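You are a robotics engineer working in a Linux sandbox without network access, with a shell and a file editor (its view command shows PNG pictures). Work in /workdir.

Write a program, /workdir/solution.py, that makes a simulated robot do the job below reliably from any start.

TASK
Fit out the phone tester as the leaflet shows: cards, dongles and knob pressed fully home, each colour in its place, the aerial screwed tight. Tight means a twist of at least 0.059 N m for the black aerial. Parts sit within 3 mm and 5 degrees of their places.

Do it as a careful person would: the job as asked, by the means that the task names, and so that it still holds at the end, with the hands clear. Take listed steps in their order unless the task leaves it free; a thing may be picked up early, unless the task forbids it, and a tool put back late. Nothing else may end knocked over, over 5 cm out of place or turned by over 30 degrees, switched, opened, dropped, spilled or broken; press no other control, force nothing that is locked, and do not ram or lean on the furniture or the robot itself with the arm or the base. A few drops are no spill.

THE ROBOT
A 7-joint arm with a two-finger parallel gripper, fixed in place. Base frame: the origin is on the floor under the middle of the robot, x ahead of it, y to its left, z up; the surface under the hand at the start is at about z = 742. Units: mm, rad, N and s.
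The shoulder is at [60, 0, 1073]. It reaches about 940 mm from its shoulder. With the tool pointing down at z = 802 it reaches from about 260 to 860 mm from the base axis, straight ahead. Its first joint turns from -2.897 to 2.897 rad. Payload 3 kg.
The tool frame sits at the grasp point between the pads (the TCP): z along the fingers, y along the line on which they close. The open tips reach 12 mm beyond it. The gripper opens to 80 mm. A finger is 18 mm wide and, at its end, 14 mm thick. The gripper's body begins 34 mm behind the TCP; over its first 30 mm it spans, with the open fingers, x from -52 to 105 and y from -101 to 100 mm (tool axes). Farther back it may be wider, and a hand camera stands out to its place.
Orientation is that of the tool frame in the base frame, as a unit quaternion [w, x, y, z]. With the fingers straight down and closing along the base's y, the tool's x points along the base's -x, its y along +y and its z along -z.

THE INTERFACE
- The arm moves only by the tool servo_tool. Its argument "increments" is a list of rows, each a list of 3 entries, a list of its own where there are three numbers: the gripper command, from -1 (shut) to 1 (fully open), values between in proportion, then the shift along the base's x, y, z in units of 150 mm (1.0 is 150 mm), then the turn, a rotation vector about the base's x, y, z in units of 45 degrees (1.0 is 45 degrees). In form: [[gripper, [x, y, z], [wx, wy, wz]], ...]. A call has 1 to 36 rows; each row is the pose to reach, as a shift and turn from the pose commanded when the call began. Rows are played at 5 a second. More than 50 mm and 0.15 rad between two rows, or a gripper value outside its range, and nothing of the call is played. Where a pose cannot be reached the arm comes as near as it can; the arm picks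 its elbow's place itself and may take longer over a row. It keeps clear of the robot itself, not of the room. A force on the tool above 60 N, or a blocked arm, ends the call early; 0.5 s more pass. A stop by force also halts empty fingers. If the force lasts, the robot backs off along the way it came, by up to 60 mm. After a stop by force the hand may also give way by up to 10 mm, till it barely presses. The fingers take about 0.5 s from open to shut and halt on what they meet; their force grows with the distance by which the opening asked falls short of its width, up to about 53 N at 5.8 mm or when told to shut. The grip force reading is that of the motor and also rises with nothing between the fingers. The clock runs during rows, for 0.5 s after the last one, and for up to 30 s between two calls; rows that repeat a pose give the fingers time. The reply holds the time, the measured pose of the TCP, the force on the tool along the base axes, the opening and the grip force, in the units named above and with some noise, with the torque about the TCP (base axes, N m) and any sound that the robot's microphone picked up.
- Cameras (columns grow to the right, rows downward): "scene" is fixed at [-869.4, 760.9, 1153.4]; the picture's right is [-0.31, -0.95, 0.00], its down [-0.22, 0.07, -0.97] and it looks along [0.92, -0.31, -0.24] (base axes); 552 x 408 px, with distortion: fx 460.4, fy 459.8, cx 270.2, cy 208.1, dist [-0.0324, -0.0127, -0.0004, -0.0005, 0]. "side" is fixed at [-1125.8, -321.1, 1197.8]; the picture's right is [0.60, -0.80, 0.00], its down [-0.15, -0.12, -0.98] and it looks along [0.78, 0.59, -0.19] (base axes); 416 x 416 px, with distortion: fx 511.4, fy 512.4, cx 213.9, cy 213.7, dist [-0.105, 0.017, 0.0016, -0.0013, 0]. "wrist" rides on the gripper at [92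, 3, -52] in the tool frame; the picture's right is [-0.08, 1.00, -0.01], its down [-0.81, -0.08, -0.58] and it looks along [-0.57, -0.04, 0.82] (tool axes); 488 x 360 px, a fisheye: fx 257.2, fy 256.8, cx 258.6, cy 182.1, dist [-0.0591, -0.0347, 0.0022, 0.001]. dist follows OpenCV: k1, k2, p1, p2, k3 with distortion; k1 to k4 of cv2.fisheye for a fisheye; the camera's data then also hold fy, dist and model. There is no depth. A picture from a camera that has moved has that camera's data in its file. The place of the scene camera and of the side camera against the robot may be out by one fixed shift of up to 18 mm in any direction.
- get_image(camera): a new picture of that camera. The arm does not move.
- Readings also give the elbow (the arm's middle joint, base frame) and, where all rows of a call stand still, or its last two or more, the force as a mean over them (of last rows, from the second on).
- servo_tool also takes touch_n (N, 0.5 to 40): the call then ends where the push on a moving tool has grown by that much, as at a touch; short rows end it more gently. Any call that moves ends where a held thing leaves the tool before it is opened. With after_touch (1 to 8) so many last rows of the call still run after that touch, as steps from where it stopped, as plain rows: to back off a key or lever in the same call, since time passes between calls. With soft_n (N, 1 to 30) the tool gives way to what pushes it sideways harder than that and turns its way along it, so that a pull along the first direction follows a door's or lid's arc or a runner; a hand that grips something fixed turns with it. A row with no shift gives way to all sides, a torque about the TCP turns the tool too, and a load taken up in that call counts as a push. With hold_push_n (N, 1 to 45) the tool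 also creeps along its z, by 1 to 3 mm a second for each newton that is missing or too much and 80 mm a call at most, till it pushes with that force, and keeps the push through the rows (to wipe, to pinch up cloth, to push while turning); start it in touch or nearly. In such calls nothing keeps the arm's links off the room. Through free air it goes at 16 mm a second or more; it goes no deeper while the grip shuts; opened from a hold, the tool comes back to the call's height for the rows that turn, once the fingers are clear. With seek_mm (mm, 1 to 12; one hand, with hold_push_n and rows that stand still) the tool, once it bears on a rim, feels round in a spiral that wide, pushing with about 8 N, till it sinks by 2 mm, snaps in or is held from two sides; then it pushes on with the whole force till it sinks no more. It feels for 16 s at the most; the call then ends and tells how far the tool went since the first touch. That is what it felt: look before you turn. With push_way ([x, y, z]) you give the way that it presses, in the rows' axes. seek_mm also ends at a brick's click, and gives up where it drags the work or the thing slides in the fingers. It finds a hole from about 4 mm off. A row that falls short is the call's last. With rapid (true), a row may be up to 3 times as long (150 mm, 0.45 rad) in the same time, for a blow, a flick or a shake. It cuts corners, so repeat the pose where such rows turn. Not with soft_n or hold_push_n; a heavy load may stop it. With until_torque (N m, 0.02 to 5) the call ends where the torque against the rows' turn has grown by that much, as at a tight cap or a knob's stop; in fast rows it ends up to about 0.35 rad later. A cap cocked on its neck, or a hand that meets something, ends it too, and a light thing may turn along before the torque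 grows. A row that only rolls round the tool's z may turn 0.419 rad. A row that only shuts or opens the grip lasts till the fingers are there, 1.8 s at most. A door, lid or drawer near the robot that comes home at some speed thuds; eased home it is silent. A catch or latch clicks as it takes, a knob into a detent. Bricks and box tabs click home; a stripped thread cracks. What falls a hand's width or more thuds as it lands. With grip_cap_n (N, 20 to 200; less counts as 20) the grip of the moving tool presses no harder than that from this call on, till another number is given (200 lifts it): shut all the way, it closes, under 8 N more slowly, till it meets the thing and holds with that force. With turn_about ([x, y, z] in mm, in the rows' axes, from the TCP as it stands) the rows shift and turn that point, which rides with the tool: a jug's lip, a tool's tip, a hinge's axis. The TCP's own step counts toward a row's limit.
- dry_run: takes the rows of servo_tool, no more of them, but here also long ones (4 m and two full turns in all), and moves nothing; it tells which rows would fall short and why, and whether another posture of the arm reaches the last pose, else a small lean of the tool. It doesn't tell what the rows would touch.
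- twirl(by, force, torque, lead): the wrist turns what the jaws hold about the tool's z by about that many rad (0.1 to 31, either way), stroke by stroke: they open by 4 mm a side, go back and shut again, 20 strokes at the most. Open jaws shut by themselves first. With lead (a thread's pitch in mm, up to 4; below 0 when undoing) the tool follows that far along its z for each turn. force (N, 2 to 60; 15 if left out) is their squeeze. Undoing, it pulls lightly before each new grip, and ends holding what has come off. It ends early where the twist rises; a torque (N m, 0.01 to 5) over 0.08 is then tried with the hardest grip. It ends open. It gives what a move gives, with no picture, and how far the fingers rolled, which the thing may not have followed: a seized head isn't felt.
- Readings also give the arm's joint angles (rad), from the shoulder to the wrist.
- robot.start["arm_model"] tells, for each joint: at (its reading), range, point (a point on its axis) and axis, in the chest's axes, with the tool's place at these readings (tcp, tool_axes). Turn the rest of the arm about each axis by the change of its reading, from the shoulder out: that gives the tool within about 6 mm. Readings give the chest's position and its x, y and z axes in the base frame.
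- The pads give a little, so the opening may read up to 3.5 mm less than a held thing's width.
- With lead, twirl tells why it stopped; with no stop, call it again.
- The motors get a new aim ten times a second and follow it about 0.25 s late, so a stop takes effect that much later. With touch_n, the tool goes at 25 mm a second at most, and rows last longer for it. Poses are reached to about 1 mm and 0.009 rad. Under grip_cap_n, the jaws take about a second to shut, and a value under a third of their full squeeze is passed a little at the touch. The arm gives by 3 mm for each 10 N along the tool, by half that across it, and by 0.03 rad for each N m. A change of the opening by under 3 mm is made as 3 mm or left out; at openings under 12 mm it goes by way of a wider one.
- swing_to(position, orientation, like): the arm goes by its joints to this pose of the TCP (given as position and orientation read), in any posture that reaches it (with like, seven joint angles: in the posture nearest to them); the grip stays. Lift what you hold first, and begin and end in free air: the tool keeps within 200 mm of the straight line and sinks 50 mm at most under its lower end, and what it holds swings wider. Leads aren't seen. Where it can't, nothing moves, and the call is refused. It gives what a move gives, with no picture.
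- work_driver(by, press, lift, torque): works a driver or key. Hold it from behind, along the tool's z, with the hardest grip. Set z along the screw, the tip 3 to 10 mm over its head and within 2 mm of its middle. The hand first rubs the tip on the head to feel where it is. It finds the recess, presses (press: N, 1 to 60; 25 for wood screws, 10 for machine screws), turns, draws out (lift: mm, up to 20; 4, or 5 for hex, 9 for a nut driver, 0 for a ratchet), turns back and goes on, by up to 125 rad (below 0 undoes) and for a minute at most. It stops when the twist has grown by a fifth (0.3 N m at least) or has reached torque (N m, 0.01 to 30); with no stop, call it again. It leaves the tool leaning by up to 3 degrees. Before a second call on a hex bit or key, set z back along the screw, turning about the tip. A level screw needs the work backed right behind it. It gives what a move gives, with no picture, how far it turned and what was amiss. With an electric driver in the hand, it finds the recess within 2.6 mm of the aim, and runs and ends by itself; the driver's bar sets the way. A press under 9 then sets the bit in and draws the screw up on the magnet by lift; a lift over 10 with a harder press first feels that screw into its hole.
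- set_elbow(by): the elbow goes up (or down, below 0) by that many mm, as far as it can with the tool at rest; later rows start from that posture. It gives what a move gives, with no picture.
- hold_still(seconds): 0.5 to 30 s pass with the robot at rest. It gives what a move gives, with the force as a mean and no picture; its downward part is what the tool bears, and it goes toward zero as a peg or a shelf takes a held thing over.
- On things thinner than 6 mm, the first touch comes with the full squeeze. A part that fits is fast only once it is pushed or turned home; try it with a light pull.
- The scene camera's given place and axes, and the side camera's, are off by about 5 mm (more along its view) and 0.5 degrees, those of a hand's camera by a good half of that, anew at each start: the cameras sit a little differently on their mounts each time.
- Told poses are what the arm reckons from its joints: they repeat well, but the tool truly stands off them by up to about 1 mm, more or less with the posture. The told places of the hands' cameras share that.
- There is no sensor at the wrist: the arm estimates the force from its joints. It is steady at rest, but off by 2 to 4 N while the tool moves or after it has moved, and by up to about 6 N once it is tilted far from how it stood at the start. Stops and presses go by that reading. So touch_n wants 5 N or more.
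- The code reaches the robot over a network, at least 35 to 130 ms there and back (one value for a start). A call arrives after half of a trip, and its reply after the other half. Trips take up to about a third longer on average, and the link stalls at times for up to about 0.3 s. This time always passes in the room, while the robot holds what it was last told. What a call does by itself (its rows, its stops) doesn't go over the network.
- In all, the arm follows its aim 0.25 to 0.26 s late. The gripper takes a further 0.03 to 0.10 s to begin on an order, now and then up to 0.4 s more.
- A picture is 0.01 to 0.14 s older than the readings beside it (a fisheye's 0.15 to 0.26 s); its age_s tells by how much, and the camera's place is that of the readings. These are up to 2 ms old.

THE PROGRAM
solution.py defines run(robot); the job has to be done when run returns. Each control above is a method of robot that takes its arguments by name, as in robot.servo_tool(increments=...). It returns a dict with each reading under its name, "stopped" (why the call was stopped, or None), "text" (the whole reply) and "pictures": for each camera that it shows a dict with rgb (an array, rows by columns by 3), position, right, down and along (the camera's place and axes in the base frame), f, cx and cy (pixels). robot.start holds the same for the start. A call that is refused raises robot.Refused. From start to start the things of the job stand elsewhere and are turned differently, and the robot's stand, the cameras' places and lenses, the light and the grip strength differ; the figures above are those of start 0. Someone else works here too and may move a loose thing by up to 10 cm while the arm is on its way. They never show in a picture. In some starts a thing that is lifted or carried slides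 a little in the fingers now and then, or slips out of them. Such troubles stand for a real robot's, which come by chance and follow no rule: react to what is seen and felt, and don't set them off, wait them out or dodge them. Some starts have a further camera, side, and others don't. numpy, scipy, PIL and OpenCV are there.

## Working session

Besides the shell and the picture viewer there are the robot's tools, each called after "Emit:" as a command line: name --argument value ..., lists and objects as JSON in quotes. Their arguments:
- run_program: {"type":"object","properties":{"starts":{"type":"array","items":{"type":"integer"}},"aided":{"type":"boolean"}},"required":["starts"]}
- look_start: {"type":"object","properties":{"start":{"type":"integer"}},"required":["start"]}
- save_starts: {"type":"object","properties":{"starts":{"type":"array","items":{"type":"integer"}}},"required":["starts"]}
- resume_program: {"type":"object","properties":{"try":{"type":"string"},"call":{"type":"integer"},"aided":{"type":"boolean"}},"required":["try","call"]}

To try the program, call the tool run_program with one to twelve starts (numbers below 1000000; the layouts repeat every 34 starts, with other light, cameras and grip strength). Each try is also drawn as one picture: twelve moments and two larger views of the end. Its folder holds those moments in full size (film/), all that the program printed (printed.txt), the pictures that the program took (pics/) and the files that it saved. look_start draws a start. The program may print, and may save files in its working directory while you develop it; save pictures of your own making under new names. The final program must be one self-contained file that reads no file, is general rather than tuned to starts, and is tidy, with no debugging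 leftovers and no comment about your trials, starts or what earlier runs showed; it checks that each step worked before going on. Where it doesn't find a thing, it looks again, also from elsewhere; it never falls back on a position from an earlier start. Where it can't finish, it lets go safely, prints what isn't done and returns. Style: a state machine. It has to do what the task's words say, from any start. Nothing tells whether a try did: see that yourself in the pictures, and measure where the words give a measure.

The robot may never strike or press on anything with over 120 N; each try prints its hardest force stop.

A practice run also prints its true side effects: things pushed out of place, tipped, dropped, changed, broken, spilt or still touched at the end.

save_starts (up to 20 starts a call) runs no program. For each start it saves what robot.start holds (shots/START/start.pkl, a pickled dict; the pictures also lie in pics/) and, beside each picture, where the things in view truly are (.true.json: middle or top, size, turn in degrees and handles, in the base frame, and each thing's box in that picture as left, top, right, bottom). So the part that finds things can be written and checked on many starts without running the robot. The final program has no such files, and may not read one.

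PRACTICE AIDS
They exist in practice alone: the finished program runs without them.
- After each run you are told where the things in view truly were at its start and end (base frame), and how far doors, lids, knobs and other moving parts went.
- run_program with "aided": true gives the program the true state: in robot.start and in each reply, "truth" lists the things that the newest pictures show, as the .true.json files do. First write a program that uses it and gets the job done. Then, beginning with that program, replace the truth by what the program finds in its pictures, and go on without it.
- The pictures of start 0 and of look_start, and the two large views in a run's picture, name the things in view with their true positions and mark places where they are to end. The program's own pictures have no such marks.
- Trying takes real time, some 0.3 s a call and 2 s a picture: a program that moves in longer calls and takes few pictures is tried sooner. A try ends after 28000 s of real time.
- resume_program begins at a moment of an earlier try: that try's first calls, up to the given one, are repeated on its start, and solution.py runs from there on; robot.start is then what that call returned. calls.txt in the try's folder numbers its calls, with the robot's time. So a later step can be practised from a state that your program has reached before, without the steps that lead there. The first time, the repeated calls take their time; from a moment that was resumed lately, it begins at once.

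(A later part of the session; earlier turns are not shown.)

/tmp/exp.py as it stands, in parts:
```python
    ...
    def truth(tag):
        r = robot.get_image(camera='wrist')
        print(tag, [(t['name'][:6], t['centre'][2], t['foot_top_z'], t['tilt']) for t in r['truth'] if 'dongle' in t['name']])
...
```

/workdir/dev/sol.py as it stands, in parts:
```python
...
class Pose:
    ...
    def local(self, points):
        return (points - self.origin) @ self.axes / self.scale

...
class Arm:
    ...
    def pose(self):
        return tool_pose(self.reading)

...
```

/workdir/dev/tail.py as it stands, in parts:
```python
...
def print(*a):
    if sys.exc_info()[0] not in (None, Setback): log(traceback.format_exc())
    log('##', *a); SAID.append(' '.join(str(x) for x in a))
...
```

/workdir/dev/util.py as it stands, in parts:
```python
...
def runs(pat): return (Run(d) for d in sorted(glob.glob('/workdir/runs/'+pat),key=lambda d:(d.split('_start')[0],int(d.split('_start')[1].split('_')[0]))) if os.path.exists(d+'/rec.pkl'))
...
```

```bash
cd /workdir && cat src/50_arm.py && cat src/20_models.py
```

```text
# ---------------------------------------------------------------------------------------------
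# The arm
# ---------------------------------------------------------------------------------------------

WIDE_OPEN = 80.0
UPPER_ARM, LOWER_ARM, FOREARM_KINK = 326.6, 392.8, 12.1 * DEG
HAND_LENGTH, WRIST_OFFSET = 207.0, 88.0
ARM_SPANS = (240.0, 716.5)
MOST_ROWS = 36

# The robot's own mast, and joint angles that lead from behind it, over the shoulder, to the front.
MAST = (-170.0, 160.0, 0.0)
ROUND_THE_MAST = ((1.7, -0.7, 1.1, 1.9, 0.5, 1.7, 1.5), (1.9, -0.3, 1.2, 0.7, 0, 1.3, 0),
                  (1.3, -0.35, 0, 0.7, 0, 1.3, 0), (1.3, -0.5, 0, 1.7, 0, 1.6, 0),
                  (1.3, -0.1, 0, 2.2, 0, 1.04, 0))


def hand_axes(heading, pitch=0.0, roll=0.0):
    """Fingers down and the camera facing the heading; a positive pitch raises its gaze."""
    return rotation(heading * UP) @ rotation((0, -pitch, 0)) @ rotation((roll, 0, 0)) * (-1, 1, -1)


@dataclass(frozen=True, eq=False)
class Posture:
    """How the arm stands, with its elbow up, for a pose of the tool."""
    forearm: Pose
    roll: float      # of the last joint from the middle of its range, but for the tool's lean
    slack: float     # from the arm's limits: positive with a margin, -1 at them


class Arm:
    """Moves the robot by poses of its tool, and keeps its latest reading."""

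    def __init__(self, robot):
        self.robot, self.reading, self.mount = robot, robot.start, Mount()
        self.model, self.chest = robot.start["arm_model"], np.array(robot.start["chest position"])
        self.shoulder, rolls = self.chest + self.model["point"][1], self.model["range"][6]
        self.middle_roll, self.most_roll = np.mean(rolls), np.ptp(rolls) / 2
        self.camera = told_camera(robot.start["pictures"]["wrist"]).within(self.pose)
        self.asked_opening = WIDE_OPEN
        self.snapped = False

    @property
    def pose(self):
        return tool_pose(self.reading)

    @property
    def opening(self):
        return self.reading["width"]

    @property
    def force(self):
        return np.array(self.reading.get("mean force", self.reading["ft_force"]), float)

    @property
    def is_wound(self):
        """Whether a far lean of the tool has turned the wrist over, or the arm is at its limits."""
        return abs(self.reading["joint angles"][4]) > 1.1 or self.posture(self.pose).slack <= -1

    @property
    def is_behind_mast(self):
        elbow = np.array(self.reading["elbow"])
        ahead, left, _ = Pose.level(elbow, bearing(self.pose.origin - elbow)).local(MAST)
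        return ahead > 0 and left < 90

    def pose_at(self, joints):
        model = self.model
        turns = np.subtract(joints, model["at"])[:, None] * model["axis"]
        pose = Pose(np.array(model["tcp"]), np.transpose(model["tool_axes"]))
        for turn, point in zip(turns[::-1], np.array(model["point"])[::-1]):
            pose = pose.turned(turn, point)
        return pose.shifted(self.chest)

    def forearm(self, tool, roughly):
        """The forearm's pose, given roughly its direction, toward which the wrist is bent."""
        z = tool.axes[:, 2]
        wrist = tool.origin - HAND_LENGTH * z - WRIST_OFFSET * unit(roughly - (roughly @ z) * z)
        reach = wrist - self.shoulder
        cosine = (LOWER_ARM ** 2 + reach @ reach - UPPER_ARM ** 2) / (2 * LOWER_ARM * length(reach))
        dip = np.arccos(min(cosine, 1)) - np.arcsin(unit(reach)[2]) + FOREARM_KINK
        return Pose(wrist, rotation(bearing(reach) * UP) @ rotation((0, dip, 0)))

    def posture(self, tool):
        x, y, z = tool.axes.T
        straight = self.forearm(tool, tool.origin - self.shoulder + 200 * UP)
        forearm = self.forearm(tool, self.forearm(tool, straight.axes[:, 0]).axes[:, 0])
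        outward = rotation(swing(-UP, z)) @ towards(bearing(forearm.origin - self.shoulder))
        roll, bent = (np.arctan2(way @ y, -way @ x) for way in (outward, forearm.axes[:, 0]))
        roll, added = wrap(roll - self.middle_roll), np.clip(wrap(bent - roll), -1.1, 1.1)
        span = length(forearm.origin - self.shoulder)
        slack = min(span - ARM_SPANS[0], (ARM_SPANS[1] - span) / 3,
                    (self.most_roll - max(abs(roll), abs(roll + added))) / 0.08 - 1,
                    (0.5 - z @ straight.axes[:, 2]) / 0.04)
        return Posture(forearm, roll, slack)

    def upright_between(self, start, goal):
        """The pose with the fingers down that lies half way between two poses."""
        point = (start.origin + goal.origin) / 2
        roll = (self.posture(start).roll + self.posture(goal).roll) / 2
        return Pose(point, hand_axes(bearing(point - self.shoulder) - roll - self.middle_roll))

    def path(self, waypoints, stride, turn):
        """Poses from the first waypoint on, turning the way that the last joint allows."""
        poses = []
        for start, goal in zip(waypoints, waypoints[1:]):
            tilt, shift = swing(start.axes[:, 2], goal.axes[:, 2]), goal.origin - start.origin
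            first, last, untwisted = (self.posture(pose).roll for pose in
                                      (start, goal, Pose(goal.origin, rotation(tilt) @ start.axes)))
            twist = last - first - wrap(untwisted - first)
            count = int(max(length(shift) / stride, np.hypot(length(tilt), twist) / turn)) + 1
            poses += [Pose(start.origin + share * shift,
                           rotation(share * tilt) @ start.axes @ rotation(share * twist * UP))
                      for share in np.arange(1, count + 1) / count]
        return poses

    def rows(self, poses, since):
        rows, turn = [], np.zeros(3)
        for pose in poses:
            short = rotation_vector(pose.axes @ since.axes.T)
            turn = short if length(short - turn) < np.pi else short - 2 * np.pi * unit(short)
            rows.append([2 * self.asked_opening / WIDE_OPEN - 1,
                         ((pose.origin - since.origin) / 150).tolist(), (turn / (45 * DEG)).tolist()])
        return rows

    def can_follow(self, waypoints):
        poses = self.path([self.pose, *waypoints], 150, 0.5)
        return "would fall short" not in self.robot.dry_run(increments=self.rows(poses, self.pose))

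    def note(self, reading):
        """Keeps a reading, and gives the reason why its call was stopped, if it was."""
        self.reading = reading
        self.snapped |= "snap" in str(reading.get("heard"))
        return reading["stopped"] or ""

    def move(self, *waypoints, stride=35.0, rest=2, **touch):
        """Goes through the waypoints. With touch_n, tells whether it stopped at a touch."""
        since = self.pose
        poses = self.path([since, *waypoints], stride, 0.14)
        poses += poses[-1:] * rest
        for first in range(0, len(poses), MOST_ROWS):
            some = poses[first:first + MOST_ROWS]
            stopped = self.note(self.robot.servo_tool(increments=self.rows(some, since), **touch))
            if any(key.startswith("out of reach") for key in self.reading):
                raise Setback("the arm fell short")
            if "left the tool" in stopped:
                raise Setback("it slipped out of the fingers")
            if stopped and not touch:
                raise Setback(f"the arm was {stopped}")
            if stopped:
                return True
            since = some[-1]
        return False

    def settle(self, goal):
        """Takes out what is left of the way to a pose."""
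        for _ in range(2):
            left = goal.within(self.pose)
            if length(left.origin) > 0.4 or length(rotation_vector(left.axes)) > 0.006:
                self.move(goal, stride=10)

    def raise_elbow(self):
        """Puts the elbow back up if it has wandered to one side."""
        if abs(self.posture(self.pose).forearm.local(self.reading["elbow"])[1]) > 70:
            self.note(self.robot.set_elbow(by=300))

    def swing_to(self, pose, joints):
        """Goes by the joints to a pose, in the posture nearest to these angles; tells whether it could."""
        turn = np.roll(Rotation.from_matrix(pose.axes).as_quat(), 1)
        try:
            stopped = self.note(self.robot.swing_to(position=pose.origin.tolist(),
                                                    orientation=turn.tolist(), like=list(joints)))
        except self.robot.Refused:
            return False
        if stopped:
            raise Setback(f"the arm was {stopped}")
        return True

    def swing_over(self, point):
        """Swings into the usual posture, with the fingers down at this point."""
        heading = bearing(point - self.shoulder)
        return self.swing_to(Pose(point, hand_axes(heading)), (heading, 0.2, 0, 2, 0, 0.9, 0))

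    def swing_round_mast(self):
        if not all(self.swing_to(self.pose_at(joints), joints) for joints in ROUND_THE_MAST):
            raise Setback("the arm did not get round the mast")

    def jaws(self, opening):
        opening = float(min(opening, WIDE_OPEN))
        if opening != self.asked_opening:
            self.asked_opening = opening
            self.move(self.pose, rest=1)

    def view(self):
        picture = self.robot.get_image(camera="wrist")["pictures"]["wrist"]
        return View(picture, told_camera(picture).holder(self.camera), self.opening, self.mount)

    def seek(self):
        """Feels round for the hole under the held thing, and tells whether it found one."""
        stopped = self.note(self.robot.servo_tool(increments=self.rows([self.pose] * 3, self.pose),
                                                  hold_push_n=10, seek_mm=5, push_way=[0, 0, -1]))
        return self.snapped or "it sank" in stopped

    def press(self, unloaded, most_force, lowest):
        """Presses down in steps, giving way sideways, and then eases off. A snap comes a little
        short of home, so the push goes on till it is firmer than it was before the snap.
        Tells whether the thing snapped or got as low as it may."""
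        start, asked, stopped, friction = self.pose.origin, np.zeros(3), False, 6.0
        for _ in range(30):
            load, low = self.force - unloaded, self.pose.origin[2] < lowest
            if not self.snapped:
                friction = max(friction, load[2])
            if low or stopped or load[2] > min(most_force, friction + 4):
                break
            step = np.append(0.12 * load[:2], -2.0)
            asked += step
            stopped = self.move(self.pose.shifted(step), touch_n=40)
        if asked.any() and not stopped:     # a stop eases the push by itself
            self.move(self.pose.shifted(self.pose.origin - start - asked), stride=5)
        return low or self.snapped

    def crank(self, point, strokes):
        """Screws down what stands upright at this point, with the hand leaning outward all along."""
        outward, opening = bearing(point - self.shoulder), self.asked_opening
        arc = [Pose(point, hand_axes(outward + turn * DEG, 12 * DEG)) for turn in range(63, -64, -7)]
        for _ in range(strokes):
            self.settle(arc[0])
            self.jaws(0)
            self.move(*arc)
            self.jaws(opening)

    def twirl(self, angle, torque, lead):
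        """Screws down what stands between the jaws, and tells whether that took the torque."""
        return "rose to the torque" in self.note(
            self.robot.twirl(by=angle, force=30, torque=torque, lead=lead))


# ---------------------------------------------------------------------------------------------
# The things of the job at their nominal size. Each frame has its origin under the thing's middle.
# ---------------------------------------------------------------------------------------------

ROUGH_BENCH_HEIGHT = 742.0

# The tester: x runs along its rows of sockets, y from the dongles' row to the cards' row.
BOARD = 26.2
BOARD_SIZE = (192.0, 122.0)
COLUMNS = (-76.0, -40.0, -4.0, 32.0)
CARD_ROW, DONGLE_ROW = 30.0, -34.0
SHAFT, STUD = (74.0, -30.0), (74.0, 36.0)
CARD_SOCKETS = tuple(Box.upright(9.2, 37.7, BOARD, BOARD + 9.4, x, CARD_ROW) for x in COLUMNS)
USB_SOCKETS = tuple(Box.upright(11.2, 18.7, BOARD, BOARD + 10.2, x, DONGLE_ROW) for x in COLUMNS)
TESTER_CASE = (Box.upright(200, 130, 0, BOARD), Box.upright(240, 24, 0, 5))
TESTER_FITTINGS = (*CARD_SOCKETS, *USB_SOCKETS, Box.upright(8, 8, BOARD, BOARD + 16.5, *SHAFT),
                   Box.upright(8, 8, BOARD, BOARD + 15, *STUD))

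# The racks: y runs along the row of seats.
SEATS = (-69.0, -23.0, 23.0, 69.0)
CARD_RACK = (Box.upright(55.7, 183.6, 0, 24.3),)
DONGLE_RACK = (Box.upright(39.7, 183.5, 0, 16.5),)

# The leaflet: x runs along its foot; its drawings are given on the leaning sheet.
LEAFLET_SLOPE = 60 * DEG
SHEET = (Box((-224, 224), (0, 325), (-2, 0)),)
PLAN_MIDDLE, PLAN_SCALE = (134.75, 73.5), 0.6
DARK_DRAWINGS = (rectangle(*PLAN_MIDDLE, 119.5, 78),
                 [(-99, 81), (-99, 69), (1, 23), (46, 66), (46, 78), (-55, 122)],
                 [(-212, 218), (-142, 188), (-112, 215), (-112, 223), (-177, 252)])

# Colours as they look beside paper of this brightness.
PAPER = 235
CARD_COLOURS = {"green": (53, 105, 70), "red": (140, 56, 58),
                "black": (52, 53, 55), "blue": (58, 84, 145)}
DONGLE_COLOURS = {"yellow": (200, 172, 60), "orange": (198, 104, 54),
                  "white": (215, 215, 210), "purple": (98, 66, 140)}
BLACK, WHITE, GOLD, STEEL = (45, 45, 46), (215, 215, 205), (175, 130, 50), (170, 172, 180)


@dataclass(frozen=True, eq=False)
class Kind:
    """A kind of part. It stands along z, and is widest along x; a card's tab is at +x."""
    name: str
    solids: tuple
    paints: tuple        # of the solids; None is the part's own colour
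    outline: Callable    # as it stands
    grip: float          # height of the grasp point over the foot of a part that stands,
    fallen_grips: tuple  # and of one that has fallen over
    widths: tuple        # between the jaws, when they close along y and along x
    turns: int           # in so many equal turns it fits its place
    rest: float          # height of its foot over the bench where it waits,
    mouth: float         # where it first meets its place on the tester,
    home: float          # and where it is fully home
    entered: float       # so near to a place, it no longer stands on the rim
    inset: float = 0.0   # how far beyond the TCP the grasp point lies
    rack: tuple = ()
    palette: dict = None

    @property
    def top(self):
        return self.solids[0].high[2]

    @property
    def middle(self):
        return (self.top + (len(self.solids) > 1) * self.solids[-1].high[2]) / 2 * UP

    @property
    def is_round(self):
        return self.widths[0] == self.widths[1]

    def whole_outline(self, eye):
        """The outline in any pose. Of the knob it has the faces' rims and the bore as well."""
        lines, slant = [outline_of(self.solids)(eye)], unit(eye - self.middle)[2]
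        if self is KNOB and abs(slant) > 0.3:
            rim = ring(*self.solids[0].ends[int(slant > 0)], ANY_TONE, 26)
            lines += [rim.only(rim.outward @ eye > 11)] + [ring(2.7, 0, DARKER, 16)] * int(slant < 0)
        return Edges.join(lines)

    def settled(self, pose, height):
        """How the part comes to rest when it is let go at this pose on a level of this height."""
        middle = pose.world(self.middle)
        for _ in range(4):
            faces = ConvexHull(Body(pose, self.solids).corners() - middle).equations
            pose = pose.turned(swing(faces[(faces[:, 2] / faces[:, 3]).argmax(), :3], -UP), middle)
        return pose.raised(height - Body(pose, self.solids).corners()[:, 2].min())


def ring(radius, height, tone, count):
    ways = towards(np.linspace(0, 2 * np.pi, count, endpoint=False))
    return Edges.of(radius * ways + height * UP, np.cross(UP, ways), ways, tone)


def knob_outline(eye):
    """The near rim of the knob's top, which may look like the bench but is paler than its side."""
    rim = ring(10.2, 15.7, PALER, 44 * int(unit(eye - 16 * UP)[2] > 0.2))
    return rim.only(rim.outward @ eye > 11)


CARD_SOLIDS = (Box.upright(40.2, 6.9, 39.3, 48.8), Box((13.3, 20.2), (-3.7, 3.7), (38, 49.6)),
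               Box.upright(39.4, 1.6, 9, 39.3), Box.upright(30, 1.6, 0, 9))
DONGLE_SOLIDS = (Box.upright(17.5, 8.2, 10.8, 48.9), Box.upright(12, 4.5, 0, 10.8))
AERIAL_SOLIDS = (Cylinder(4.6, 31, 77, 3.8), Cylinder(5.7, 9, 31), Cylinder(6.8, 0, 9))

CARD = Kind("card", CARD_SOLIDS, (None, WHITE, None, GOLD), outline_of(CARD_SOLIDS),
            grip=44.5, fallen_grips=(44, 49), widths=(7, 40), turns=1,
            rest=4.3, mouth=BOARD + 9.4, home=BOARD + 1, entered=6.5,
            rack=CARD_RACK, palette=CARD_COLOURS)
DONGLE = Kind("dongle", DONGLE_SOLIDS, (None, STEEL), outline_of(DONGLE_SOLIDS),
              grip=43, fallen_grips=(36, 44), widths=(9, 18), turns=2,
              rest=6.5, mouth=BOARD + 10.2, home=BOARD + 1, entered=7.5,
              rack=DONGLE_RACK, palette=DONGLE_COLOURS)
KNOB = Kind("knob", (Cylinder(11, 0, 16, 10),), (STEEL,), knob_outline,
            grip=11, fallen_grips=(11,), widths=(21.5, 21.5), turns=24,
            rest=0, mouth=BOARD + 16.5, home=BOARD + 4.5, entered=6, inset=6.5)
AERIAL = Kind("aerial", AERIAL_SOLIDS, (BLACK, BLACK, GOLD), outline_of(AERIAL_SOLIDS[:2], DARKER),
              grip=68, fallen_grips=(42, 56, 68), widths=(8.5, 8.5), turns=24,
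              rest=5, mouth=BOARD + 15, home=BOARD + 6, entered=4.5)
AERIAL_STAND = (Cylinder(16, 0, 4),)
THREAD_PITCH = 0.7


def top_rim(box, tone, spacing):
    return Edges.polygon(rectangle(*box.middle[:2], *2 * box.half[:2]), box.high[2], tone, spacing)


def tester_outline(eye):
    """The blue board has little red in it, and more blue than its chips."""
    lines = [Edges.polygon(rectangle(0, 0, *BOARD_SIZE), BOARD, (-1, 0, 0), 9)]
    for x, slot, usb in zip(COLUMNS, CARD_SOCKETS, USB_SOCKETS):
        rim = top_rim(slot, (1, 0, 0), 3)
        lines += [rim.only(((eye - rim.points) * rim.outward).sum(axis=1) < 0),
                  top_rim(usb, (1, 0, 0), 3),
                  Edges.polygon(rectangle(x + 14.8, 3.8, 12.6, 12.5), BOARD, (1, 0, -1), 4)]
    edges = Edges.join(lines)
    covered = np.any([box.hides(eye, edges.points, 1) for box in CARD_SOCKETS + USB_SOCKETS], axis=0)
    return edges.only(~covered | (edges.points[:, 2] > BOARD + 1))


def sheet_of(leaflet):
    return replace(leaflet, axes=leaflet.axes @ rotation((LEAFLET_SLOPE, 0, 0)))


def leaflet_outline(_eye):
    flat = Edges.join(Edges.polygon(corners, 0, DARKER, 6) for corners in DARK_DRAWINGS)
    return flat.placed(sheet_of(Pose.level((0, 0, 0))))


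# The hand, in the tool's frame, and the forearm, along whose x the wrist lies.
FINGERTIP = 11.5


@lru_cache
def fingers(opening):
    inner = opening / 2
    steps = (((0, 14), (-6, FINGERTIP)), ((3, 20), (-14, -6)), ((3, 26), (-36, -14)))
    return tuple(Box((-9.5, 9.5), side * (inner + np.array(ys)), zs)
                 for side in (-1, 1) for ys, zs in steps)


PALM = (Box((-21, 21), (-97, 97), (-42, -35)), Box((-26, 26), (-101, 101), (-100, -41)))
HAND = (*PALM, Box((-52, 0), (-23, 23), (-90, -45)), Box((-72, 0), (-72, 72), (-130, -98)),
        Box((-55, 55), (-55, 55), (-260, -100)),
        Box((0, 70), (-14, 14), (-125, -75)), Box((70, 100), (-14, 14), (-100, -58)))
CAMERA_RADIUS = 18.0
FOREARM = tuple(Box((-280, end), (-130, 130), (-half, half))
                for end, half in ((20, 58), (37, 48), (48, 37), (54, 20)))
```

```bash
cd /workdir && cat dev/t95.py && cat dev/util.py | head -120 && cat dev/build.sh && cat dev/ed.py
```

```text
import glob,re,numpy as np,sys
tot=0; rows=[]
for f in sorted(glob.glob('/workdir/runs/0[345]*/log.txt')):
    if int(f.split('/')[-2][:3])<int(sys.argv[2]): continue
    cur=None
    for l in open(f):
        if re.match(r'\d+ INSERT (\w+ )?'+sys.argv[1],l):
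            m=re.search(r'foot\[([^\]]*)\]',l)
            if cur is None: cur=dict(run=f.split('/')[-2].replace('start',''),first=None,seek=None,snap=False); rows.append(cur)
            if not m: continue
            p=[float(x) for x in m.group(1).split()]; cur['end']=p
            if cur['first'] is None and 'changed by' in l: cur['first']=p
            if 'seek_mm' in l: cur['seek']=p,l.split('stopped in row')[-1][4:22]
            cur['snap']|='snap' in l
        else: cur=None
print(len(rows),'inserts;',sum(r['snap'] and not r['seek'] for r in rows),'straight; first heights',np.histogram([r['first'][2] for r in rows if r['first'] and not r['seek']],[-5,3,6,8,10,12,30])[0])
for r in rows:
    if r['seek'] and (len(sys.argv)<4 or not r['snap']) or not r['snap']: print(r['run'],r['first'],r['seek'],r.get('end'),r['snap'])
from sol import *
import pickle,time,sys
from cam import save
def draw(V,items,centre=None,half=60,z=4):
    """items: (pose, outline) pairs; crop round centre (world)"""
    im=cv2.resize(V.rgb.astype(np.uint8),None,fx=z,fy=z,interpolation=cv2.INTER_CUBIC)
    for k,(pose,ol) in enumerate(items):
        e=ol(pose.local(V.eye)); px=V.project(pose.world(e.points))
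        for p in px: cv2.circle(im,tuple(np.round((p+.5)*z-.5).astype(int).tolist()),0 if z<3 else 1,[(0,255,0),(255,0,255),(255,255,0)][k%3],-1)
    if centre is not None:
        c=np.round(V.project(centre)*z).astype(int); h=int(half*z); c=np.clip(c,0,[im.shape[1],im.shape[0]])
        im=np.pad(im,((h,h),(h,h),(0,0)))[c[1]:c[1]+2*h,c[0]:c[0]+2*h]
    return np.ascontiguousarray(im[::-1,::-1])
def label(im,t): cv2.putText(im,str(t),(3,14),0,0.5,(255,255,0),1); return im
def sheet(f,ims,cols):
    ims=list(ims)
    while len(ims)%cols: ims.append(ims[0]*0)
    save(f,np.vstack([np.hstack(ims[i:i+cols]) for i in range(0,len(ims),cols)]))
def old(s):
    d=pickle.load(open(f'/workdir/runs/006_start{s}/views.pkl','rb')); m=Mount()
    Vs=[View(v,tool_pose({'position':v['tcp'],'orientation':v['q']}),80,m) for v in d['views']]
    T=spot_tester(Vs[0]); use=Vs[:2]+Vs[4:11]
    for k in range(2):
        tr=[t for V in use for t in fit([V],T,tester_outline,doubt(5,5,5,yaw=1) if k==0 else doubt(1,1,1),wide=k==0).traces]
        T=calibrate(tr,T,m)
    return Vs,T,{t['name']:t for t in d['truth']}
np.set_printoptions(precision=2,suppress=True,linewidth=170)
import glob,os
class Run:
    def __init__(s,d):
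        s.name=os.path.basename(d.rstrip('/')); s.d=D=pickle.load(open(d+'/rec.pkl','rb')); st=D['start']
        s.mount=Mount(); s.mount.error=D['mount']; s.cam=told_camera(st['pictures']['wrist']).within(tool_pose(st))
        P=lambda v:v and Pose(**v)
        s.tester=P(D['tester']); s.leaflet=P(D['leaflet']); s.racks={k:P(v) for k,v in D['racks'].items()}
        s.K={k.name:k for k in (CARD,DONGLE,KNOB,AERIAL)}; s.V=[]; s.truth0={t['name']:t for t in st.get('truth',[])}
        for r in D['rec']:
            V=View(r['pic'],told_camera(r['pic']).holder(s.cam),r['width'],s.mount)
            V.n,V.state,V.part,V.held,V.pose,V.home,V.width=r['n'],r['state'],r['part'],P(r['held']),P(r['pose']),P(r['home']),r['width']
            V.truth={short(t['name']):t for t in r['truth'] or []}; V.kind=V.part and s.K[V.part.split()[-1]]; s.V.append(V)
            V.paints,V.visit,V.parts=r.get('paints'),r.get('visit'),r.get('parts'); V.bodies=[Body(P(p),eval(n)) for p,n in r.get('bodies',[])]
        s.truth0={short(n):t for n,t in s.truth0.items()}
        for V in s.of('SURVEY','LOCATE','READ','INVENTORY'): s.truth0={**V.truth,**s.truth0}
    def of(s,*states): return [V for V in s.V if V.state in states]
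def short(n): return n.replace(' test','').replace('silver ','').replace('black aerial','aerial')
def runs(pat): return (Run(d) for d in sorted(glob.glob('/workdir/runs/'+pat),key=lambda d:(d.split('_start')[0],int(d.split('_start')[1].split('_')[0]))) if os.path.exists(d+'/rec.pkl'))
from cam import grid
def orth(V,P,ra,rb,res,y=0,st=10):
    A,B=np.meshgrid(np.arange(ra[0],ra[1],res),np.arange(rb[1],rb[0],-res))
    im=cv2.remap(V.rgb,V.project(P.world(np.stack([A,A*0+y,B],-1))).astype(np.float32),None,cv2.INTER_CUBIC)
    return grid((255*(np.clip(im,0,255)/255)**.7).astype(np.uint8),ra,rb,res,st)
#!/bin/bash
cd /workdir; cat src/*.py > dev/sol.py; cat src/*.py $1 > solution.py; python3 -c "import ast;ast.parse(open('/workdir/solution.py').read())"
def edit(p,*pairs):
    import glob
    p=glob.glob('/workdir/src/'+p+'*')[0] if p.isdigit() else p
    s=open(p).read()
    for a,b in pairs:
        if isinstance(a,tuple): i=s.index(a[0]); j=s.index(a[1],i) if a[1] else len(s); s=s[:i]+b+s[j:]
        else: assert a in s,a; s=s.replace(a,b)
    open(p,'w').write(s)
```

```bash
cd /workdir/dev && python3 t95.py knob 31; grep -n "SHAFT" ../src/*.py
```

```text
72 inserts; 51 straight; first heights [45  0  1  3  0  0]
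031_102 [-0.5, 0.2, 9.4] ([0.7, 0.7, 0.6], 'it sank and bears ') [0.9, 0.7, -0.5] True
031_69 [-0.0, 0.3, 10.0] ([2.3, 0.3, 1.0], 'it sank and bears ') [2.3, 0.8, -0.1] True
031_71 [0.4, 0.1, 7.5] ([0.7, -0.3, -0.7], 'it sank and bears ') [0.7, -0.3, -0.7] True
031_75 [0.3, 0.4, 8.5] ([1.4, 0.4, 0.3], 'it sank and bears ') [1.6, 0.5, -1.1] True
032_77 [0.0, 0.3, 9.2] ([1.3, 1.3, 0.5], 'it sank and bears ') [1.6, 1.0, -0.7] True
032_78 [0.3, 0.4, 8.7] ([0.8, -0.5, 0.3], 'it sank and bears ') [1.2, -0.5, -0.9] True
032_82 [0.6, 0.7, 2.7] ([1.0, 1.0, 0.8], 'it sank and bears ') [1.0, 0.8, -0.5] True
032_83 [-0.6, 0.2, 8.6] ([0.6, 0.0, 0.7], 'it sank and bears ') [0.8, -0.2, -1.1] True
032_84 [0.3, -0.0, 9.1] ([-1.4, 0.1, 1.1], 'it sank and bears ') [-1.3, 0.2, -0.4] True
032_91 [0.3, 1.2, 9.7] ([1.1, -0.2, 1.1], 'it sank and bears ') [0.9, -0.2, -0.2] True
033_100 [-0.2, 0.2, 9.4] ([1.5, -0.1, -0.3], 'it sank and bears ') [1.5, -0.1, -0.3] True
033_95 [-0.0, 0.9, 9.2] ([1.0, 0.2, 0.3], 'it sank and bears ') [1.4, -0.0, -1.1] True
033_96 [0.5, 0.6, 8.8] ([1.3, -1.3, -0.4], 'it sank and bears ') [1.3, -1.3, -0.4] True
034_96 [0.3, 0.6, 8.7] ([1.8, -1.3, -0.5], 'it sank and bears ') [1.8, -1.3, -0.5] True
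035_43 [0.5, -0.0, 9.1] ([1.6, -0.4, 0.4], 'it sank and bears ') [1.7, -0.5, -0.6] True
041_216 [0.4, -0.3, 9.4] ([5.8, -3.7, 8.0], 'INSERT knob servo ') [5.8, -3.7, 8.0] False
051_1026 [-0.0, 0.8, 9.4] ([1.4, 0.2, -0.7], 'it sank and bears ') [1.4, 0.2, -0.7] True
051_1128 [-0.3, -0.4, 9.0] ([1.3, 0.3, -0.8], 'it sank and bears ') [1.3, 0.3, -0.8] True
051_1310 [-0.1, 0.9, 8.9] ([0.4, -0.4, -0.1], 'it sank and bears ') [0.8, -0.2, -1.2] True
051_1332 [-0.6, -0.1, 9.4] ([-7.6, 1.6, 8.2], 'it sank and bears ') [-13.2, 0.6, -4.6] False
051_1332 [-0.0, -0.5, 10.9] ([-2.1, 0.5, 2.7], 'it sank and bears ') [-2.8, 0.8, 0.4] True
../src/20_models.py:12:SHAFT, STUD = (74.0, -30.0), (74.0, 36.0)
../src/20_models.py:16:TESTER_FITTINGS = (*CARD_SOCKETS, *USB_SOCKETS, Box.upright(8, 8, BOARD, BOARD + 16.5, *SHAFT),
../src/70_job.py:239:        for kind, spot, its_views in ((KNOB, SHAFT, greys), (AERIAL, STUD, views)):
```

```bash
cd /workdir/dev && cat > t96.py <<'E'
from util import *
rows=[];rows2=[]
for pat in ('03[1-5]*','041*','051*'):
  for R in runs(pat):
    if R.tester is None: continue
    last={}
    for V in R.V:
        last.update(V.truth)
    k=[n for n in last if 'knob' in n]; a=[n for n in last if 'aerial' in n]
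    if not k: continue
    t=last[k[0]]; key='middle' if 'middle' in t else 'top' if 'top' in t else None
    p=R.tester.local(np.array(t[key])); q=R.tester.local(np.array(last[a[0]][key if key in last[a[0]] else 'top'])) if a else p*0
    # knob start estimate error
    e=None
    for V in R.V:
        if V.state=='PICK' and V.part=='knob' and k[0] in V.truth: e=(V.pose.origin-np.array(V.truth[k[0]][key]))@R.tester.axes
    print(R.name,p,q,e)
    rows.append(p);rows2.append(q)
print(np.median(rows,0),np.median(rows2,0)); print(t)
E
python3 t96.py 2>&1 | tail -45
```

```text
Traceback (most recent call last):
  File "/workdir/dev/t96.py", line 12, in <module>
    p=R.tester.local(np.array(t[key])); q=R.tester.local(np.array(last[a[0]][key if key in last[a[0]] else 'top'])) if a else p*0
                              ~^^^^^
KeyError: None
```

```bash
cd /workdir/dev && python3 - <<'E'
from util import *
R=next(runs('051_start1026*'))
print(R.V[-1].truth.keys())
for n,t in R.V[-1].truth.items():
    if 'knob' in n or 'tester' in n or 'aerial' in n: print(t)
E
cat tail.py
```

```text
dict_keys(['green card', 'red card', 'black card', 'blue card', 'yellow dongle', 'orange dongle', 'white dongle', 'purple dongle', 'aerial', 'knob', 'tester leaflet', 'duster'])
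{'name': 'black aerial', 'centre': [288.0, 738.0, 818.0], 'size': [14.0, 14.0, 80.0], 'yaw': -8.0, 'tilt': 0, 'foot_top_z': [778.0, 857.0]}
{'name': 'silver knob', 'centre': [291.0, 671.0, 784.0], 'size': [22.0, 22.0, 16.0], 'yaw': -163.0, 'tilt': 0, 'foot_top_z': [776.0, 792.0]}
{'name': 'tester leaflet', 'centre': [230.0, 950.0, 870.0], 'size': [394.0, 180.0, 249.0], 'yaw': 18.0, 'tilt': 0, 'foot_top_z': [745.0, 994.0]}


# ---- dev recorder (not part of the final program)
import sys, pickle, traceback, time, builtins
DROP = {}  # {'card':.2,'dongle':.3,'knob':.7,'aerial':.6}; MOST_SETBACKS = 7; MOST_STEPS = 60
np.set_printoptions(precision=1, suppress=True, linewidth=200)
LOG, REC, JOB, SAID = [], [], [], []
KEYS = ('time_s','position','orientation','ft_force','moment','width','finger_force','joint angles','elbow','chest position','chest axes','text','pictures','truth','stopped','mean force',"joints allow a turn about the tool's z of")
def log(*a): LOG.append(' '.join(str(x) for x in a))
def print(*a):
    if sys.exc_info()[0] not in (None, Setback): log(traceback.format_exc())
    log('##', *a); SAID.append(' '.join(str(x) for x in a))
def solids_name(s): return next((k for k, v in globals().items() if v is s), 'KNOB.solids')
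class Spy:
    def __init__(s, robot):
        s.robot, s.start, s.Refused, s.n, s.dropped = robot, robot.start, robot.Refused, 0, set()
        s.rng = np.random.default_rng(int(np.asarray(robot.start['pictures'].get('wrist', {}).get('rgb', 0)).sum()))
    def drop(s, kw):
        j = JOB[0]; rows = kw['increments']; s.dropped.add(j.part)
        if s.rng.uniform() >= DROP.get(j.part.kind.name, 0): return None
        k = int(len(rows) * s.rng.uniform() ** 1.5 * 0.85); g = 2 * (j.arm.opening + 12) / 80 - 1; log('## HARNESS DROP', k, len(rows))
        rows = rows[:k] + [[g, *r[1:]] for r in rows[k:k + 2]]; rows += [rows[-1]] * 2 + [[-1, *rows[-1][1:]]] * 3
        r = s.robot.servo_tool(increments=rows)
        return {**r, 'stopped': 'the held thing left the tool'}
    def __getattr__(s, name):
        def call(**kw):
            s.n += 1; j = JOB[0]; T = j.scene.tester
            r = name == 'servo_tool' and j.state is State.CARRY and j.part not in s.dropped and s.drop(kw) or getattr(s.robot, name)(**kw)
            tag = f"{s.n} {j.state.name} {j.part.name if j.part else ''} {name[:5]}"
            extra = {k: v for k, v in r.items() if k not in KEYS and not k.startswith('stopped')}
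            if name == 'dry_run':
                if 'would fall short' in r: log(tag, str(extra)[:200])
                return r
            if name == 'get_image':
                REC.append(dict(n=s.n, state=j.state.name, part=j.part.name if j.part else None, pic=r['pictures']['wrist'], width=j.arm.opening, truth=r.get('truth'),
                                held=j.grasp and vars(j.grasp.held), pose=j.part and vars(j.part.pose), home=j.part and vars(j.part.home.pose), paints=j.part and j.part.paints, visit=len(VISITS),
                                bodies=[(vars(b.pose), solids_name(b.solids)) for b in j.scene.bodies(j.part)],
                                parts=[(p.name, vars(p.pose), p.status.name) for p in j.scene.parts]))
                log(tag); return {k: v for k, v in r.items() if k != 'truth'}
            if name == 'swing_to': log('#> swing', j.part and j.part.name, r['joint angles'])
            P = tool_pose(r); where = P.origin; A = np.eye(3)
            if T: A = T.axes; where = (P.origin - T.origin) @ A
            foot = '' if not j.holding else f"foot{(P.carrying(j.grasp.held).origin - j.place.pose.origin) @ A}"
            po = j.arm.posture(P)
            log(tag, ','.join(k for k in kw if k not in ('increments', 'camera')), 't', r['time_s'], where, foot, 'F', np.array(r.get('mean force', r['ft_force'])) @ A, 'w', r['width'],
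                'q7 %.2f/%.2f el %d' % (r['joint angles'][6], po.roll - .785, po.forearm.local(r['elbow'])[1]), (r['stopped'] or '').split('; the commanded')[0], extra or '')
            return {k: v for k, v in r.items() if k != 'truth'}
        return call
VISITS = []
def true_of(part):
    for r in REC[:-4:-1]:
        for t in r['truth'] or []:
            if all(w in t['name'] for w in part.name.split()): return t
def watch(name):
    f = getattr(Job, name)
    def g(j):
        VISITS.append(name); t = time.process_time(); held = j.grasp and j.grasp.held; nxt = f(j); p, T = j.part, j.scene.tester
        if name == 'choose' and nxt is State.PICK:
            h = j.grasp.held
            log('#> plan', p.name, 'pitch', round(np.arctan2(-h.axes[0, 2], -h.axes[2, 2]) / DEG), 'w', round(j.grasp.width), 'shallow' * int(j.grasp.bite < 6), 'home' if j.place is p.home else (T.local(j.place.pose.origin), round(j.place.pose.tilt / DEG)), 'cpu', round(time.process_time() - t))
        if name == 'choose' and nxt is State.SWEEP: log('#> ' + ('drag' if j.stroke.drags else 'push') + str(j.stroke.distance), p.name, j.stroke.shift @ T.axes)
        if name == 'carry' and j.hold.held is not held: log('#> slid', p.name, j.hold.held.origin - held.origin, rotation_vector(j.hold.held.axes @ held.axes.T) / DEG)
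        if name == 'find':
            tr = true_of(p); m = p.pose.world(p.kind.top/2*UP)
            log('#> found', p.name, T.local(m), 'tilt', round(p.pose.tilt / DEG), 'true', tr and ((m - tr['centre']), tr.get('tilt')), [round(float(MERITS[-1]), 2)])
        return nxt
    setattr(Job, name, g)
MERITS = [0]
def noting(f):
    def g(*a): r = f(*a); MERITS.append(r[0]); return r
    return g
find_part, find_knob = noting(find_part), noting(find_knob)
for st in State:
    if st is not State.END: watch(st.name.lower())
def run(robot):
    job = Job(Spy(robot)); JOB.append(job); t = time.process_time(); gave = []
    try:
        job.run()
        while DROP and job.pending and len(gave) < 4:
            gave.append(job.part.name); job.scene.parts.remove(job.part); job.scene.fixtures.append(Body(job.part.pose, job.part.kind.solids)); job.state = State.CHOOSE; job.run()
    except Exception: e = traceback.format_exc(); log(e); builtins.print(job.state, job.part and job.part.name, e[-160:])
    builtins.print(len(SAID) - 1, 'setbacks;', gave or '', SAID[-1:])
    sc = job.scene; log('cpu', time.process_time() - t)
    pickle.dump(dict(start=robot.start, rec=REC, mount=job.arm.mount.error, tester=sc.tester and vars(sc.tester), leaflet=job.leaflet and vars(job.leaflet),
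                     racks={k.name: vars(b.pose) for k in (CARD, DONGLE) for b in sc.fixtures if b.solids is k.rack}, parts=[(p.kind.name, p.name, vars(p.home.pose), vars(p.pose), p.status.name, p.paints) for p in sc.parts]), open('rec.pkl', 'wb'))
    open('log.txt', 'w').write('\n'.join(LOG) + '\n')
```

```bash
cd /workdir/dev && cat > t96.py <<'E'
from util import *
rows=[];rows2=[];es=[];dg=[]
for pat in ('03[1-5]*','041*','051*'):
  for R in runs(pat):
    if R.tester is None: continue
    last={}
    for V in R.V: last.update(V.truth)
    if 'knob' not in last: continue
    p=R.tester.local(np.array(last['knob']['centre'])); q=R.tester.local(np.array(last['aerial']['centre']))
    e=None
    for V in R.V:
        if V.state=='PICK' and V.part=='knob' and 'knob' in V.truth: e=(V.pose.origin-np.array(V.truth['knob']['centre']))@R.tester.axes
    d=np.mean([R.tester.local(np.array(t['centre'])) for n,t in last.items() if 'dongle' in n and 'rack' not in n],0)
    rows.append(p);rows2.append(q);dg.append(d)
    if e is not None: es.append(e)
for n,r in (('knob',rows),('aerial',rows2),('knob est err',es),('dongles',dg)): print(n,len(r),np.percentile(r,[10,50,90],axis=0).T[:2].ravel())
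E
python3 t96.py 2>&1 | tail -45
```

```text
knob 70 [ 72.82  74.11  74.87 -30.45 -29.96 -29.18]
aerial 70 [72.89 73.94 74.57 35.5  36.06 36.79]
knob est err 68 [-1.61 -0.39  0.88 -1.77 -0.24  0.33]
dongles 70 [-22.79 -21.9  -21.3  -34.39 -33.86 -33.18]
```

```bash
cd /workdir; grep -n "^#" runs/051_start1310/log.txt | cut -c1-170 | head -40
```

```text
19:#> plan blue card pitch 0 w 7  home cpu 7
38:#> plan black card pitch 0 w 7  home cpu 7
64:#> plan red card pitch 0 w 7  home cpu 7
89:#> plan green card pitch 0 w 7  home cpu 7
121:#> plan yellow dongle pitch -7 w 9  home cpu 7
134:## INSERT yellow dongle: the hand met something
138:#> slid yellow dongle [13.4  0.3  2.3] [-0.  12.7 -0. ]
140:## INSERT yellow dongle: the hand met something
167:#> plan orange dongle pitch 20 w 19  home cpu 6
192:#> plan white dongle pitch 0 w 9  home cpu 7
219:#> plan purple dongle pitch 0 w 9  home cpu 6
254:#> plan knob pitch 0 w 22  home cpu 5
290:#> plan aerial pitch 0 w 9  home cpu 8
330:## The tester is fitted out.
```

```bash
cd /workdir && cat src/30_vision.py
```

```text
# ---------------------------------------------------------------------------------------------
# Pictures, and the fitting of outlines to them
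# ---------------------------------------------------------------------------------------------

def tool_pose(reading):
    w, x, y, z = reading["orientation"]
    return Pose(np.array(reading["position"], float), Rotation.from_quat([x, y, z, w]).as_matrix())


def told_camera(picture):
    axes = np.array([picture["right"], picture["down"], picture["along"]], float).T
    return Pose(np.array(picture["position"], float), Rotation.from_matrix(axes).as_matrix())


def blurred(image, sigma):
    return cv2.GaussianBlur(image, (0, 0), sigma)


def sample(image, pixels):
    """The image's values at a list or a table of (column, row) places."""
    table = np.ascontiguousarray(pixels if pixels.ndim == 3 else pixels[None], np.float32)
    values = cv2.remap(image, table, None, cv2.INTER_LINEAR) if table.size else table
    return values.reshape(pixels.shape[:-1] + image.shape[2:])


class Mount:
    """How far the wrist camera sits off its told place, as a step for Pose.nudged."""

    def __init__(self):
        self.error = np.zeros(7)


class View:
    """A picture of the wrist camera, with the hand as it stood."""

    def __init__(self, picture, tool, opening, mount):
        self.rgb = np.asarray(picture["rgb"], np.float32)
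        self.told, self.tool, self.mount = told_camera(picture), tool, mount
        self.focal = np.array([picture["f"], picture.get("fy", picture["f"])])
        self.centre = np.array([picture["cx"], picture["cy"]])
        self.lens = np.append(np.asarray(picture["dist"], float)[3::-1], 1.0)
        self.hand = Body(tool, fingers(round(opening)) + PALM)
        lit = cv2.findNonZero((blurred(self.rgb.max(axis=2), 1.5) > 30).astype(np.uint8))
        field = np.zeros(self.rgb.shape[:2], np.float32)
        if lit is not None:
            cv2.fillConvexPoly(field, cv2.convexHull(lit), 1.0)
        self.field = cv2.erode(field, np.ones((9, 9)), borderValue=0)

    @property
    def camera(self):
        return self.told.nudged(self.mount.error)

    @property
    def eye(self):
        return self.camera.origin

    def sorted_against(self, grey):
        """The view balanced on this grey, with the channels of each pixel in falling order."""
        view = copy.copy(self)
        view.rgb = -np.sort(blurred(self.rgb, 0.5) * np.float32(-grey.mean() / grey))
        return view

    def project(self, points):
        points = self.camera.local(points)
        angle = np.arctan2(length(points[..., :2]), points[..., 2])
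        radius = angle * np.polyval(self.lens, np.minimum(angle, 1.2) ** 2)
        return self.centre + self.focal * unit(points[..., :2]) * radius[..., None]

    def rays(self):
        """The direction in which each pixel looks."""
        offsets = (np.dstack(np.indices(self.field.shape)[::-1]) - self.centre) / self.focal
        angles = np.linspace(0, 1.2, 200)
        angle = np.interp(length(offsets), angles * np.polyval(self.lens, angles ** 2), angles)
        return np.dstack([unit(offsets) * np.sin(angle)[..., None], np.cos(angle)]) @ self.camera.axes.T

    def sees(self, points, screens=()):
        seen = sample(self.field, self.project(points)) > 0.5
        for body in (self.hand, *screens):
            seen[seen] = ~body.hides(self.eye, points[seen])
        return seen

    def colours(self, points):
        return sample(self.rgb, self.project(points))


def edge_strength(step, tone):
    """How well colour steps from outside to inside agree with the tones that are expected."""
    return np.where(tone.any(axis=-1), (step * tone).sum(axis=-1), length(step) / 1.5)


class Trace:
    """The visible part of an outline in one view, and the picture's edges next to it."""
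    FAINT = 6.0

    def __init__(self, view, pose, outline, screens=()):
        edges = outline(pose.local(view.eye))
        self.view, self.edges = view, edges.only(view.sees(pose.world(edges.points), screens))
        self.pixels = self.project(pose)
        along = unit(self.project(pose, 0.2 * self.edges.along) - self.pixels)
        outward = self.project(pose, 0.2 * self.edges.outward) - self.pixels
        normals = along[:, ::-1] * (-1, 1)
        self.normals = normals * np.sign((normals * outward).sum(axis=1))[:, None]
        self.targets, self.found = self.pixels, np.zeros(len(self.pixels), bool)

    def project(self, pose, offset=0.0):
        return self.view.project(pose.world(self.edges.points + offset))

    def scores(self, pose, steps, blur):
        """How much edge the outline lies on after each of these steps."""
        thin = slice(None, None, len(self.pixels) // 120 + 1)
        slopes = np.array([self.project(pose.nudged(1e-3 * way)) - self.project(pose)
                           for way in np.eye(7)])[:, thin] / 1e-3
        pixels = self.project(pose)[thin] + np.tensordot(steps, slopes, 1)
        image, across = blurred(self.view.rgb, blur), (blur + 0.3) * self.normals[thin]
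        step = sample(image, pixels - across) - sample(image, pixels + across)
        strength = edge_strength(step, self.edges.tone[thin])
        return (strength / (np.abs(strength) + 25) * sample(self.view.field, pixels)).sum(axis=1)

    def snap(self, reach):
        """Finds the best edge within reach (px) of each point."""
        offsets = np.arange(-reach - 1, reach + 1.01, 0.25)
        lines = self.pixels[:, None] + offsets[:, None] * self.normals[:, None]
        along = (self.normals[:, ::-1] * (-1, 1))[:, None]
        profile = sum(sample(self.view.rgb, lines + k * along) for k in (-1, 0, 1)) / 3
        strength = edge_strength(profile[:, :-6] - profile[:, 6:], self.edges.tone[:, None])
        before, here, after = strength[:, :-2], strength[:, 1:-1], strength[:, 2:]
        offsets = offsets[4:-4]
        peaks = np.where((here >= before) & (here > after) & (here > self.FAINT), here, 0)
        best = np.arange(len(peaks)), (peaks / (1 + (2 * offsets / reach) ** 2)).argmax(axis=1)
        bend = np.minimum(before[best] - 2 * here[best] + after[best], -1e-6)
        offset = offsets[best[1]] + np.clip(0.125 * (before[best] - after[best]) / bend, -0.2, 0.2)
        self.targets, self.found = self.pixels + offset[:, None] * self.normals, peaks[best] > 0
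        return self

    def misses(self, pose):
        return ((self.project(pose) - self.targets) * self.normals).sum(axis=1)[self.found]


def doubt(x=0.0, y=0.0, z=0.0, roll=0.0, pitch=0.0, yaw=0.0, size=0.0):
    """How far a pose may be out, in its own axes; angles in degrees."""
    return np.array([x, y, z, roll * DEG, pitch * DEG, yaw * DEG, size])


def robust_step(misses, spread, tolerance):
    """The step that makes misses(step) small, given the spread that is expected of it."""
    ways = np.diag(spread)[spread > 0]
    amounts = np.zeros(len(ways))
    for _ in range(5):
        now = misses(amounts @ ways)
        slopes = np.array([misses(amounts @ ways + 0.01 * way) - now for way in ways]) / 0.01
        weighted = slopes * 2 / (1 + (now / tolerance) ** 2)
        amounts -= np.linalg.solve(weighted @ slopes.T + np.eye(len(ways)), weighted @ now + amounts)
    return amounts @ ways


@dataclass(frozen=True, eq=False)
class Fit:
    pose: Pose
    visible: int     # points of the outline,
    support: float   # and the share of them that lie on edges of the pictures
    traces: list

    def sure(self, what, least_support=0.7):
        if self.support < least_support:
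            raise Setback(f"{what} was not found")
        return self.pose


def traces_of(views, pose, outline, screens):
    traces = (Trace(view, pose, outline, screens) for view in views)
    return [trace for trace in traces if len(trace.pixels)]


def search(views, guess, outline, spread, screens=()):
    """The step from the guess at which the outline lies best, by a search that narrows."""
    traces = traces_of(views, guess, outline, screens)
    draws, best = np.random.default_rng(0), np.zeros((1, 7))
    for width, blur in ((2.2, 2.0), (0.7, 1.5), (0.3, 1.0), (0.12, 0.7)):
        tries = best[draws.integers(len(best), size=2500)] + draws.uniform(-width, width, (2500, 7))
        tries = np.vstack([best, tries]) * (spread > 0)
        score = sum(trace.scores(guess, tries * spread, blur) for trace in traces)
        best = tries[np.argsort(0.2 * length(tries) ** 2 - score)[:25]]
    return best[0] * spread


def fit(views, guess, outline, spread, screens=(), wide=False):
    """Fits an outline to the views. wide: the guess may be out by more than a few pixels."""
    pose = guess.nudged(search(views, guess, outline, spread, screens)) if wide else guess
    start = pose
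    for reach in (3.5, 2.5, 1.5):
        traces = [trace.snap(reach) for trace in traces_of(views, pose, outline, screens)]
        if traces:
            pose = start.nudged(robust_step(
                lambda step: np.concatenate([t.misses(start.nudged(step)) for t in traces]),
                spread, reach / 4))
    hits = sum((np.abs(trace.misses(pose)) < 1).sum() for trace in traces)
    visible = sum(len(trace.pixels) for trace in traces)
    return Fit(pose, visible, hits / max(visible, 15), traces)


def refit(views, guess, outline, frame, spread, screens=()):
    """A wide fit whose spread is given in another frame than the thing's own."""
    inner = guess.within(frame)
    found = fit(views, frame, lambda eye: outline(inner.local(eye)).placed(inner), spread, screens,
                wide=True)
    return replace(found, pose=found.pose.carrying(inner))


def best_fit(fits):
    return max(fits, key=lambda found: found.support)


def calibrate(traces, tester, mount):
    """Corrects the camera's mount from traces of the tester, and gives the tester's pose."""
    def misses(step):
        mount.error = step[7:]
        return np.concatenate([trace.misses(tester.nudged(step[:7])) for trace in traces])

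    spread = np.concatenate([doubt(20, 20, 20, yaw=5, size=0.1), doubt(1, 1, 1, 0.12, 0.12, 0.12)])
    step = robust_step(misses, spread, 0.7)
    mount.error = step[7:]
    return tester.nudged(step[:7])


class Chart:
    """A grid of points on a plane, on which views can be laid out true to scale."""

    def __init__(self, pose, half_width, half_depth, cell):
        xs, ys = (np.arange(-half, half + cell / 2, cell) for half in (half_width, half_depth))
        self.pose, self.cell = pose, cell
        self.points = pose.world(np.stack([*np.meshgrid(xs, ys), np.zeros((len(ys), len(xs)))], -1))

    def stencil(self, patches, yaw, size):
        """Draws (corners, value) patches about their origin; gives the drawing and its extent."""
        turn = size * rotation(yaw * UP)[:2, :2] / self.cell
        outlines = [np.array(corners) @ turn.T for corners, _ in patches]
        half = np.ceil(np.abs(np.vstack(outlines)).max(axis=0)).astype(int) + 1
        drawing, extent = np.zeros((2, *(2 * half[::-1] + 1)), np.float32)
        for corners, (_, value) in zip(outlines, patches):
            corners = [np.round(16 * (corners + half)).astype(np.int32)]
            cv2.fillPoly(drawing, corners, float(value), shift=4)
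            cv2.fillPoly(extent, corners, 1.0, shift=4)
        return drawing, extent

    def likeness(self, image, seen, patches, yaw=0.0, size=1.0):
        """The correlation of the seen image with the patches, placed at each point."""
        def summed(values, weights):
            return cv2.filter2D(values, -1, weights, borderType=cv2.BORDER_CONSTANT)

        drawing, extent = self.stencil(patches, yaw, size)
        seen = seen.astype(np.float32)
        image = image.astype(np.float32) * seen
        count = np.maximum(summed(seen, extent), 1)
        mean, drawn = summed(image, extent) / count, summed(seen, drawing) / count
        variance = np.maximum(summed(image ** 2, extent) / count - mean ** 2, 0) + 50
        drawn_variance = np.maximum(summed(seen, drawing ** 2) / count - drawn ** 2, 0) + 0.01
        match = (summed(image, drawing) / count - mean * drawn) / np.sqrt(variance * drawn_variance)
        return match * np.minimum(1.25 * count / extent.sum(), 1)

    def peak(self, scores, yaw=0.0, size=1.0):
        """The best score and the level pose that it stands for."""
        cell = np.unravel_index(scores.argmax(), scores.shape)
        return scores[cell], Pose.level(self.points[cell], self.pose.yaw + yaw, self.pose.scale * size)

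    def peaks(self, scores, count, apart):
        """The cells and poses of the best few scores that stand so far apart."""
        for _ in range(count):
            cell = np.unravel_index(scores.argmax(), scores.shape)
            scores = np.where(length(self.points - self.points[cell]) < apart, -np.inf, scores)
            yield cell, replace(self.pose, origin=self.points[cell])


def best_of(scored):
    return max(scored, key=lambda entry: entry[0])
```

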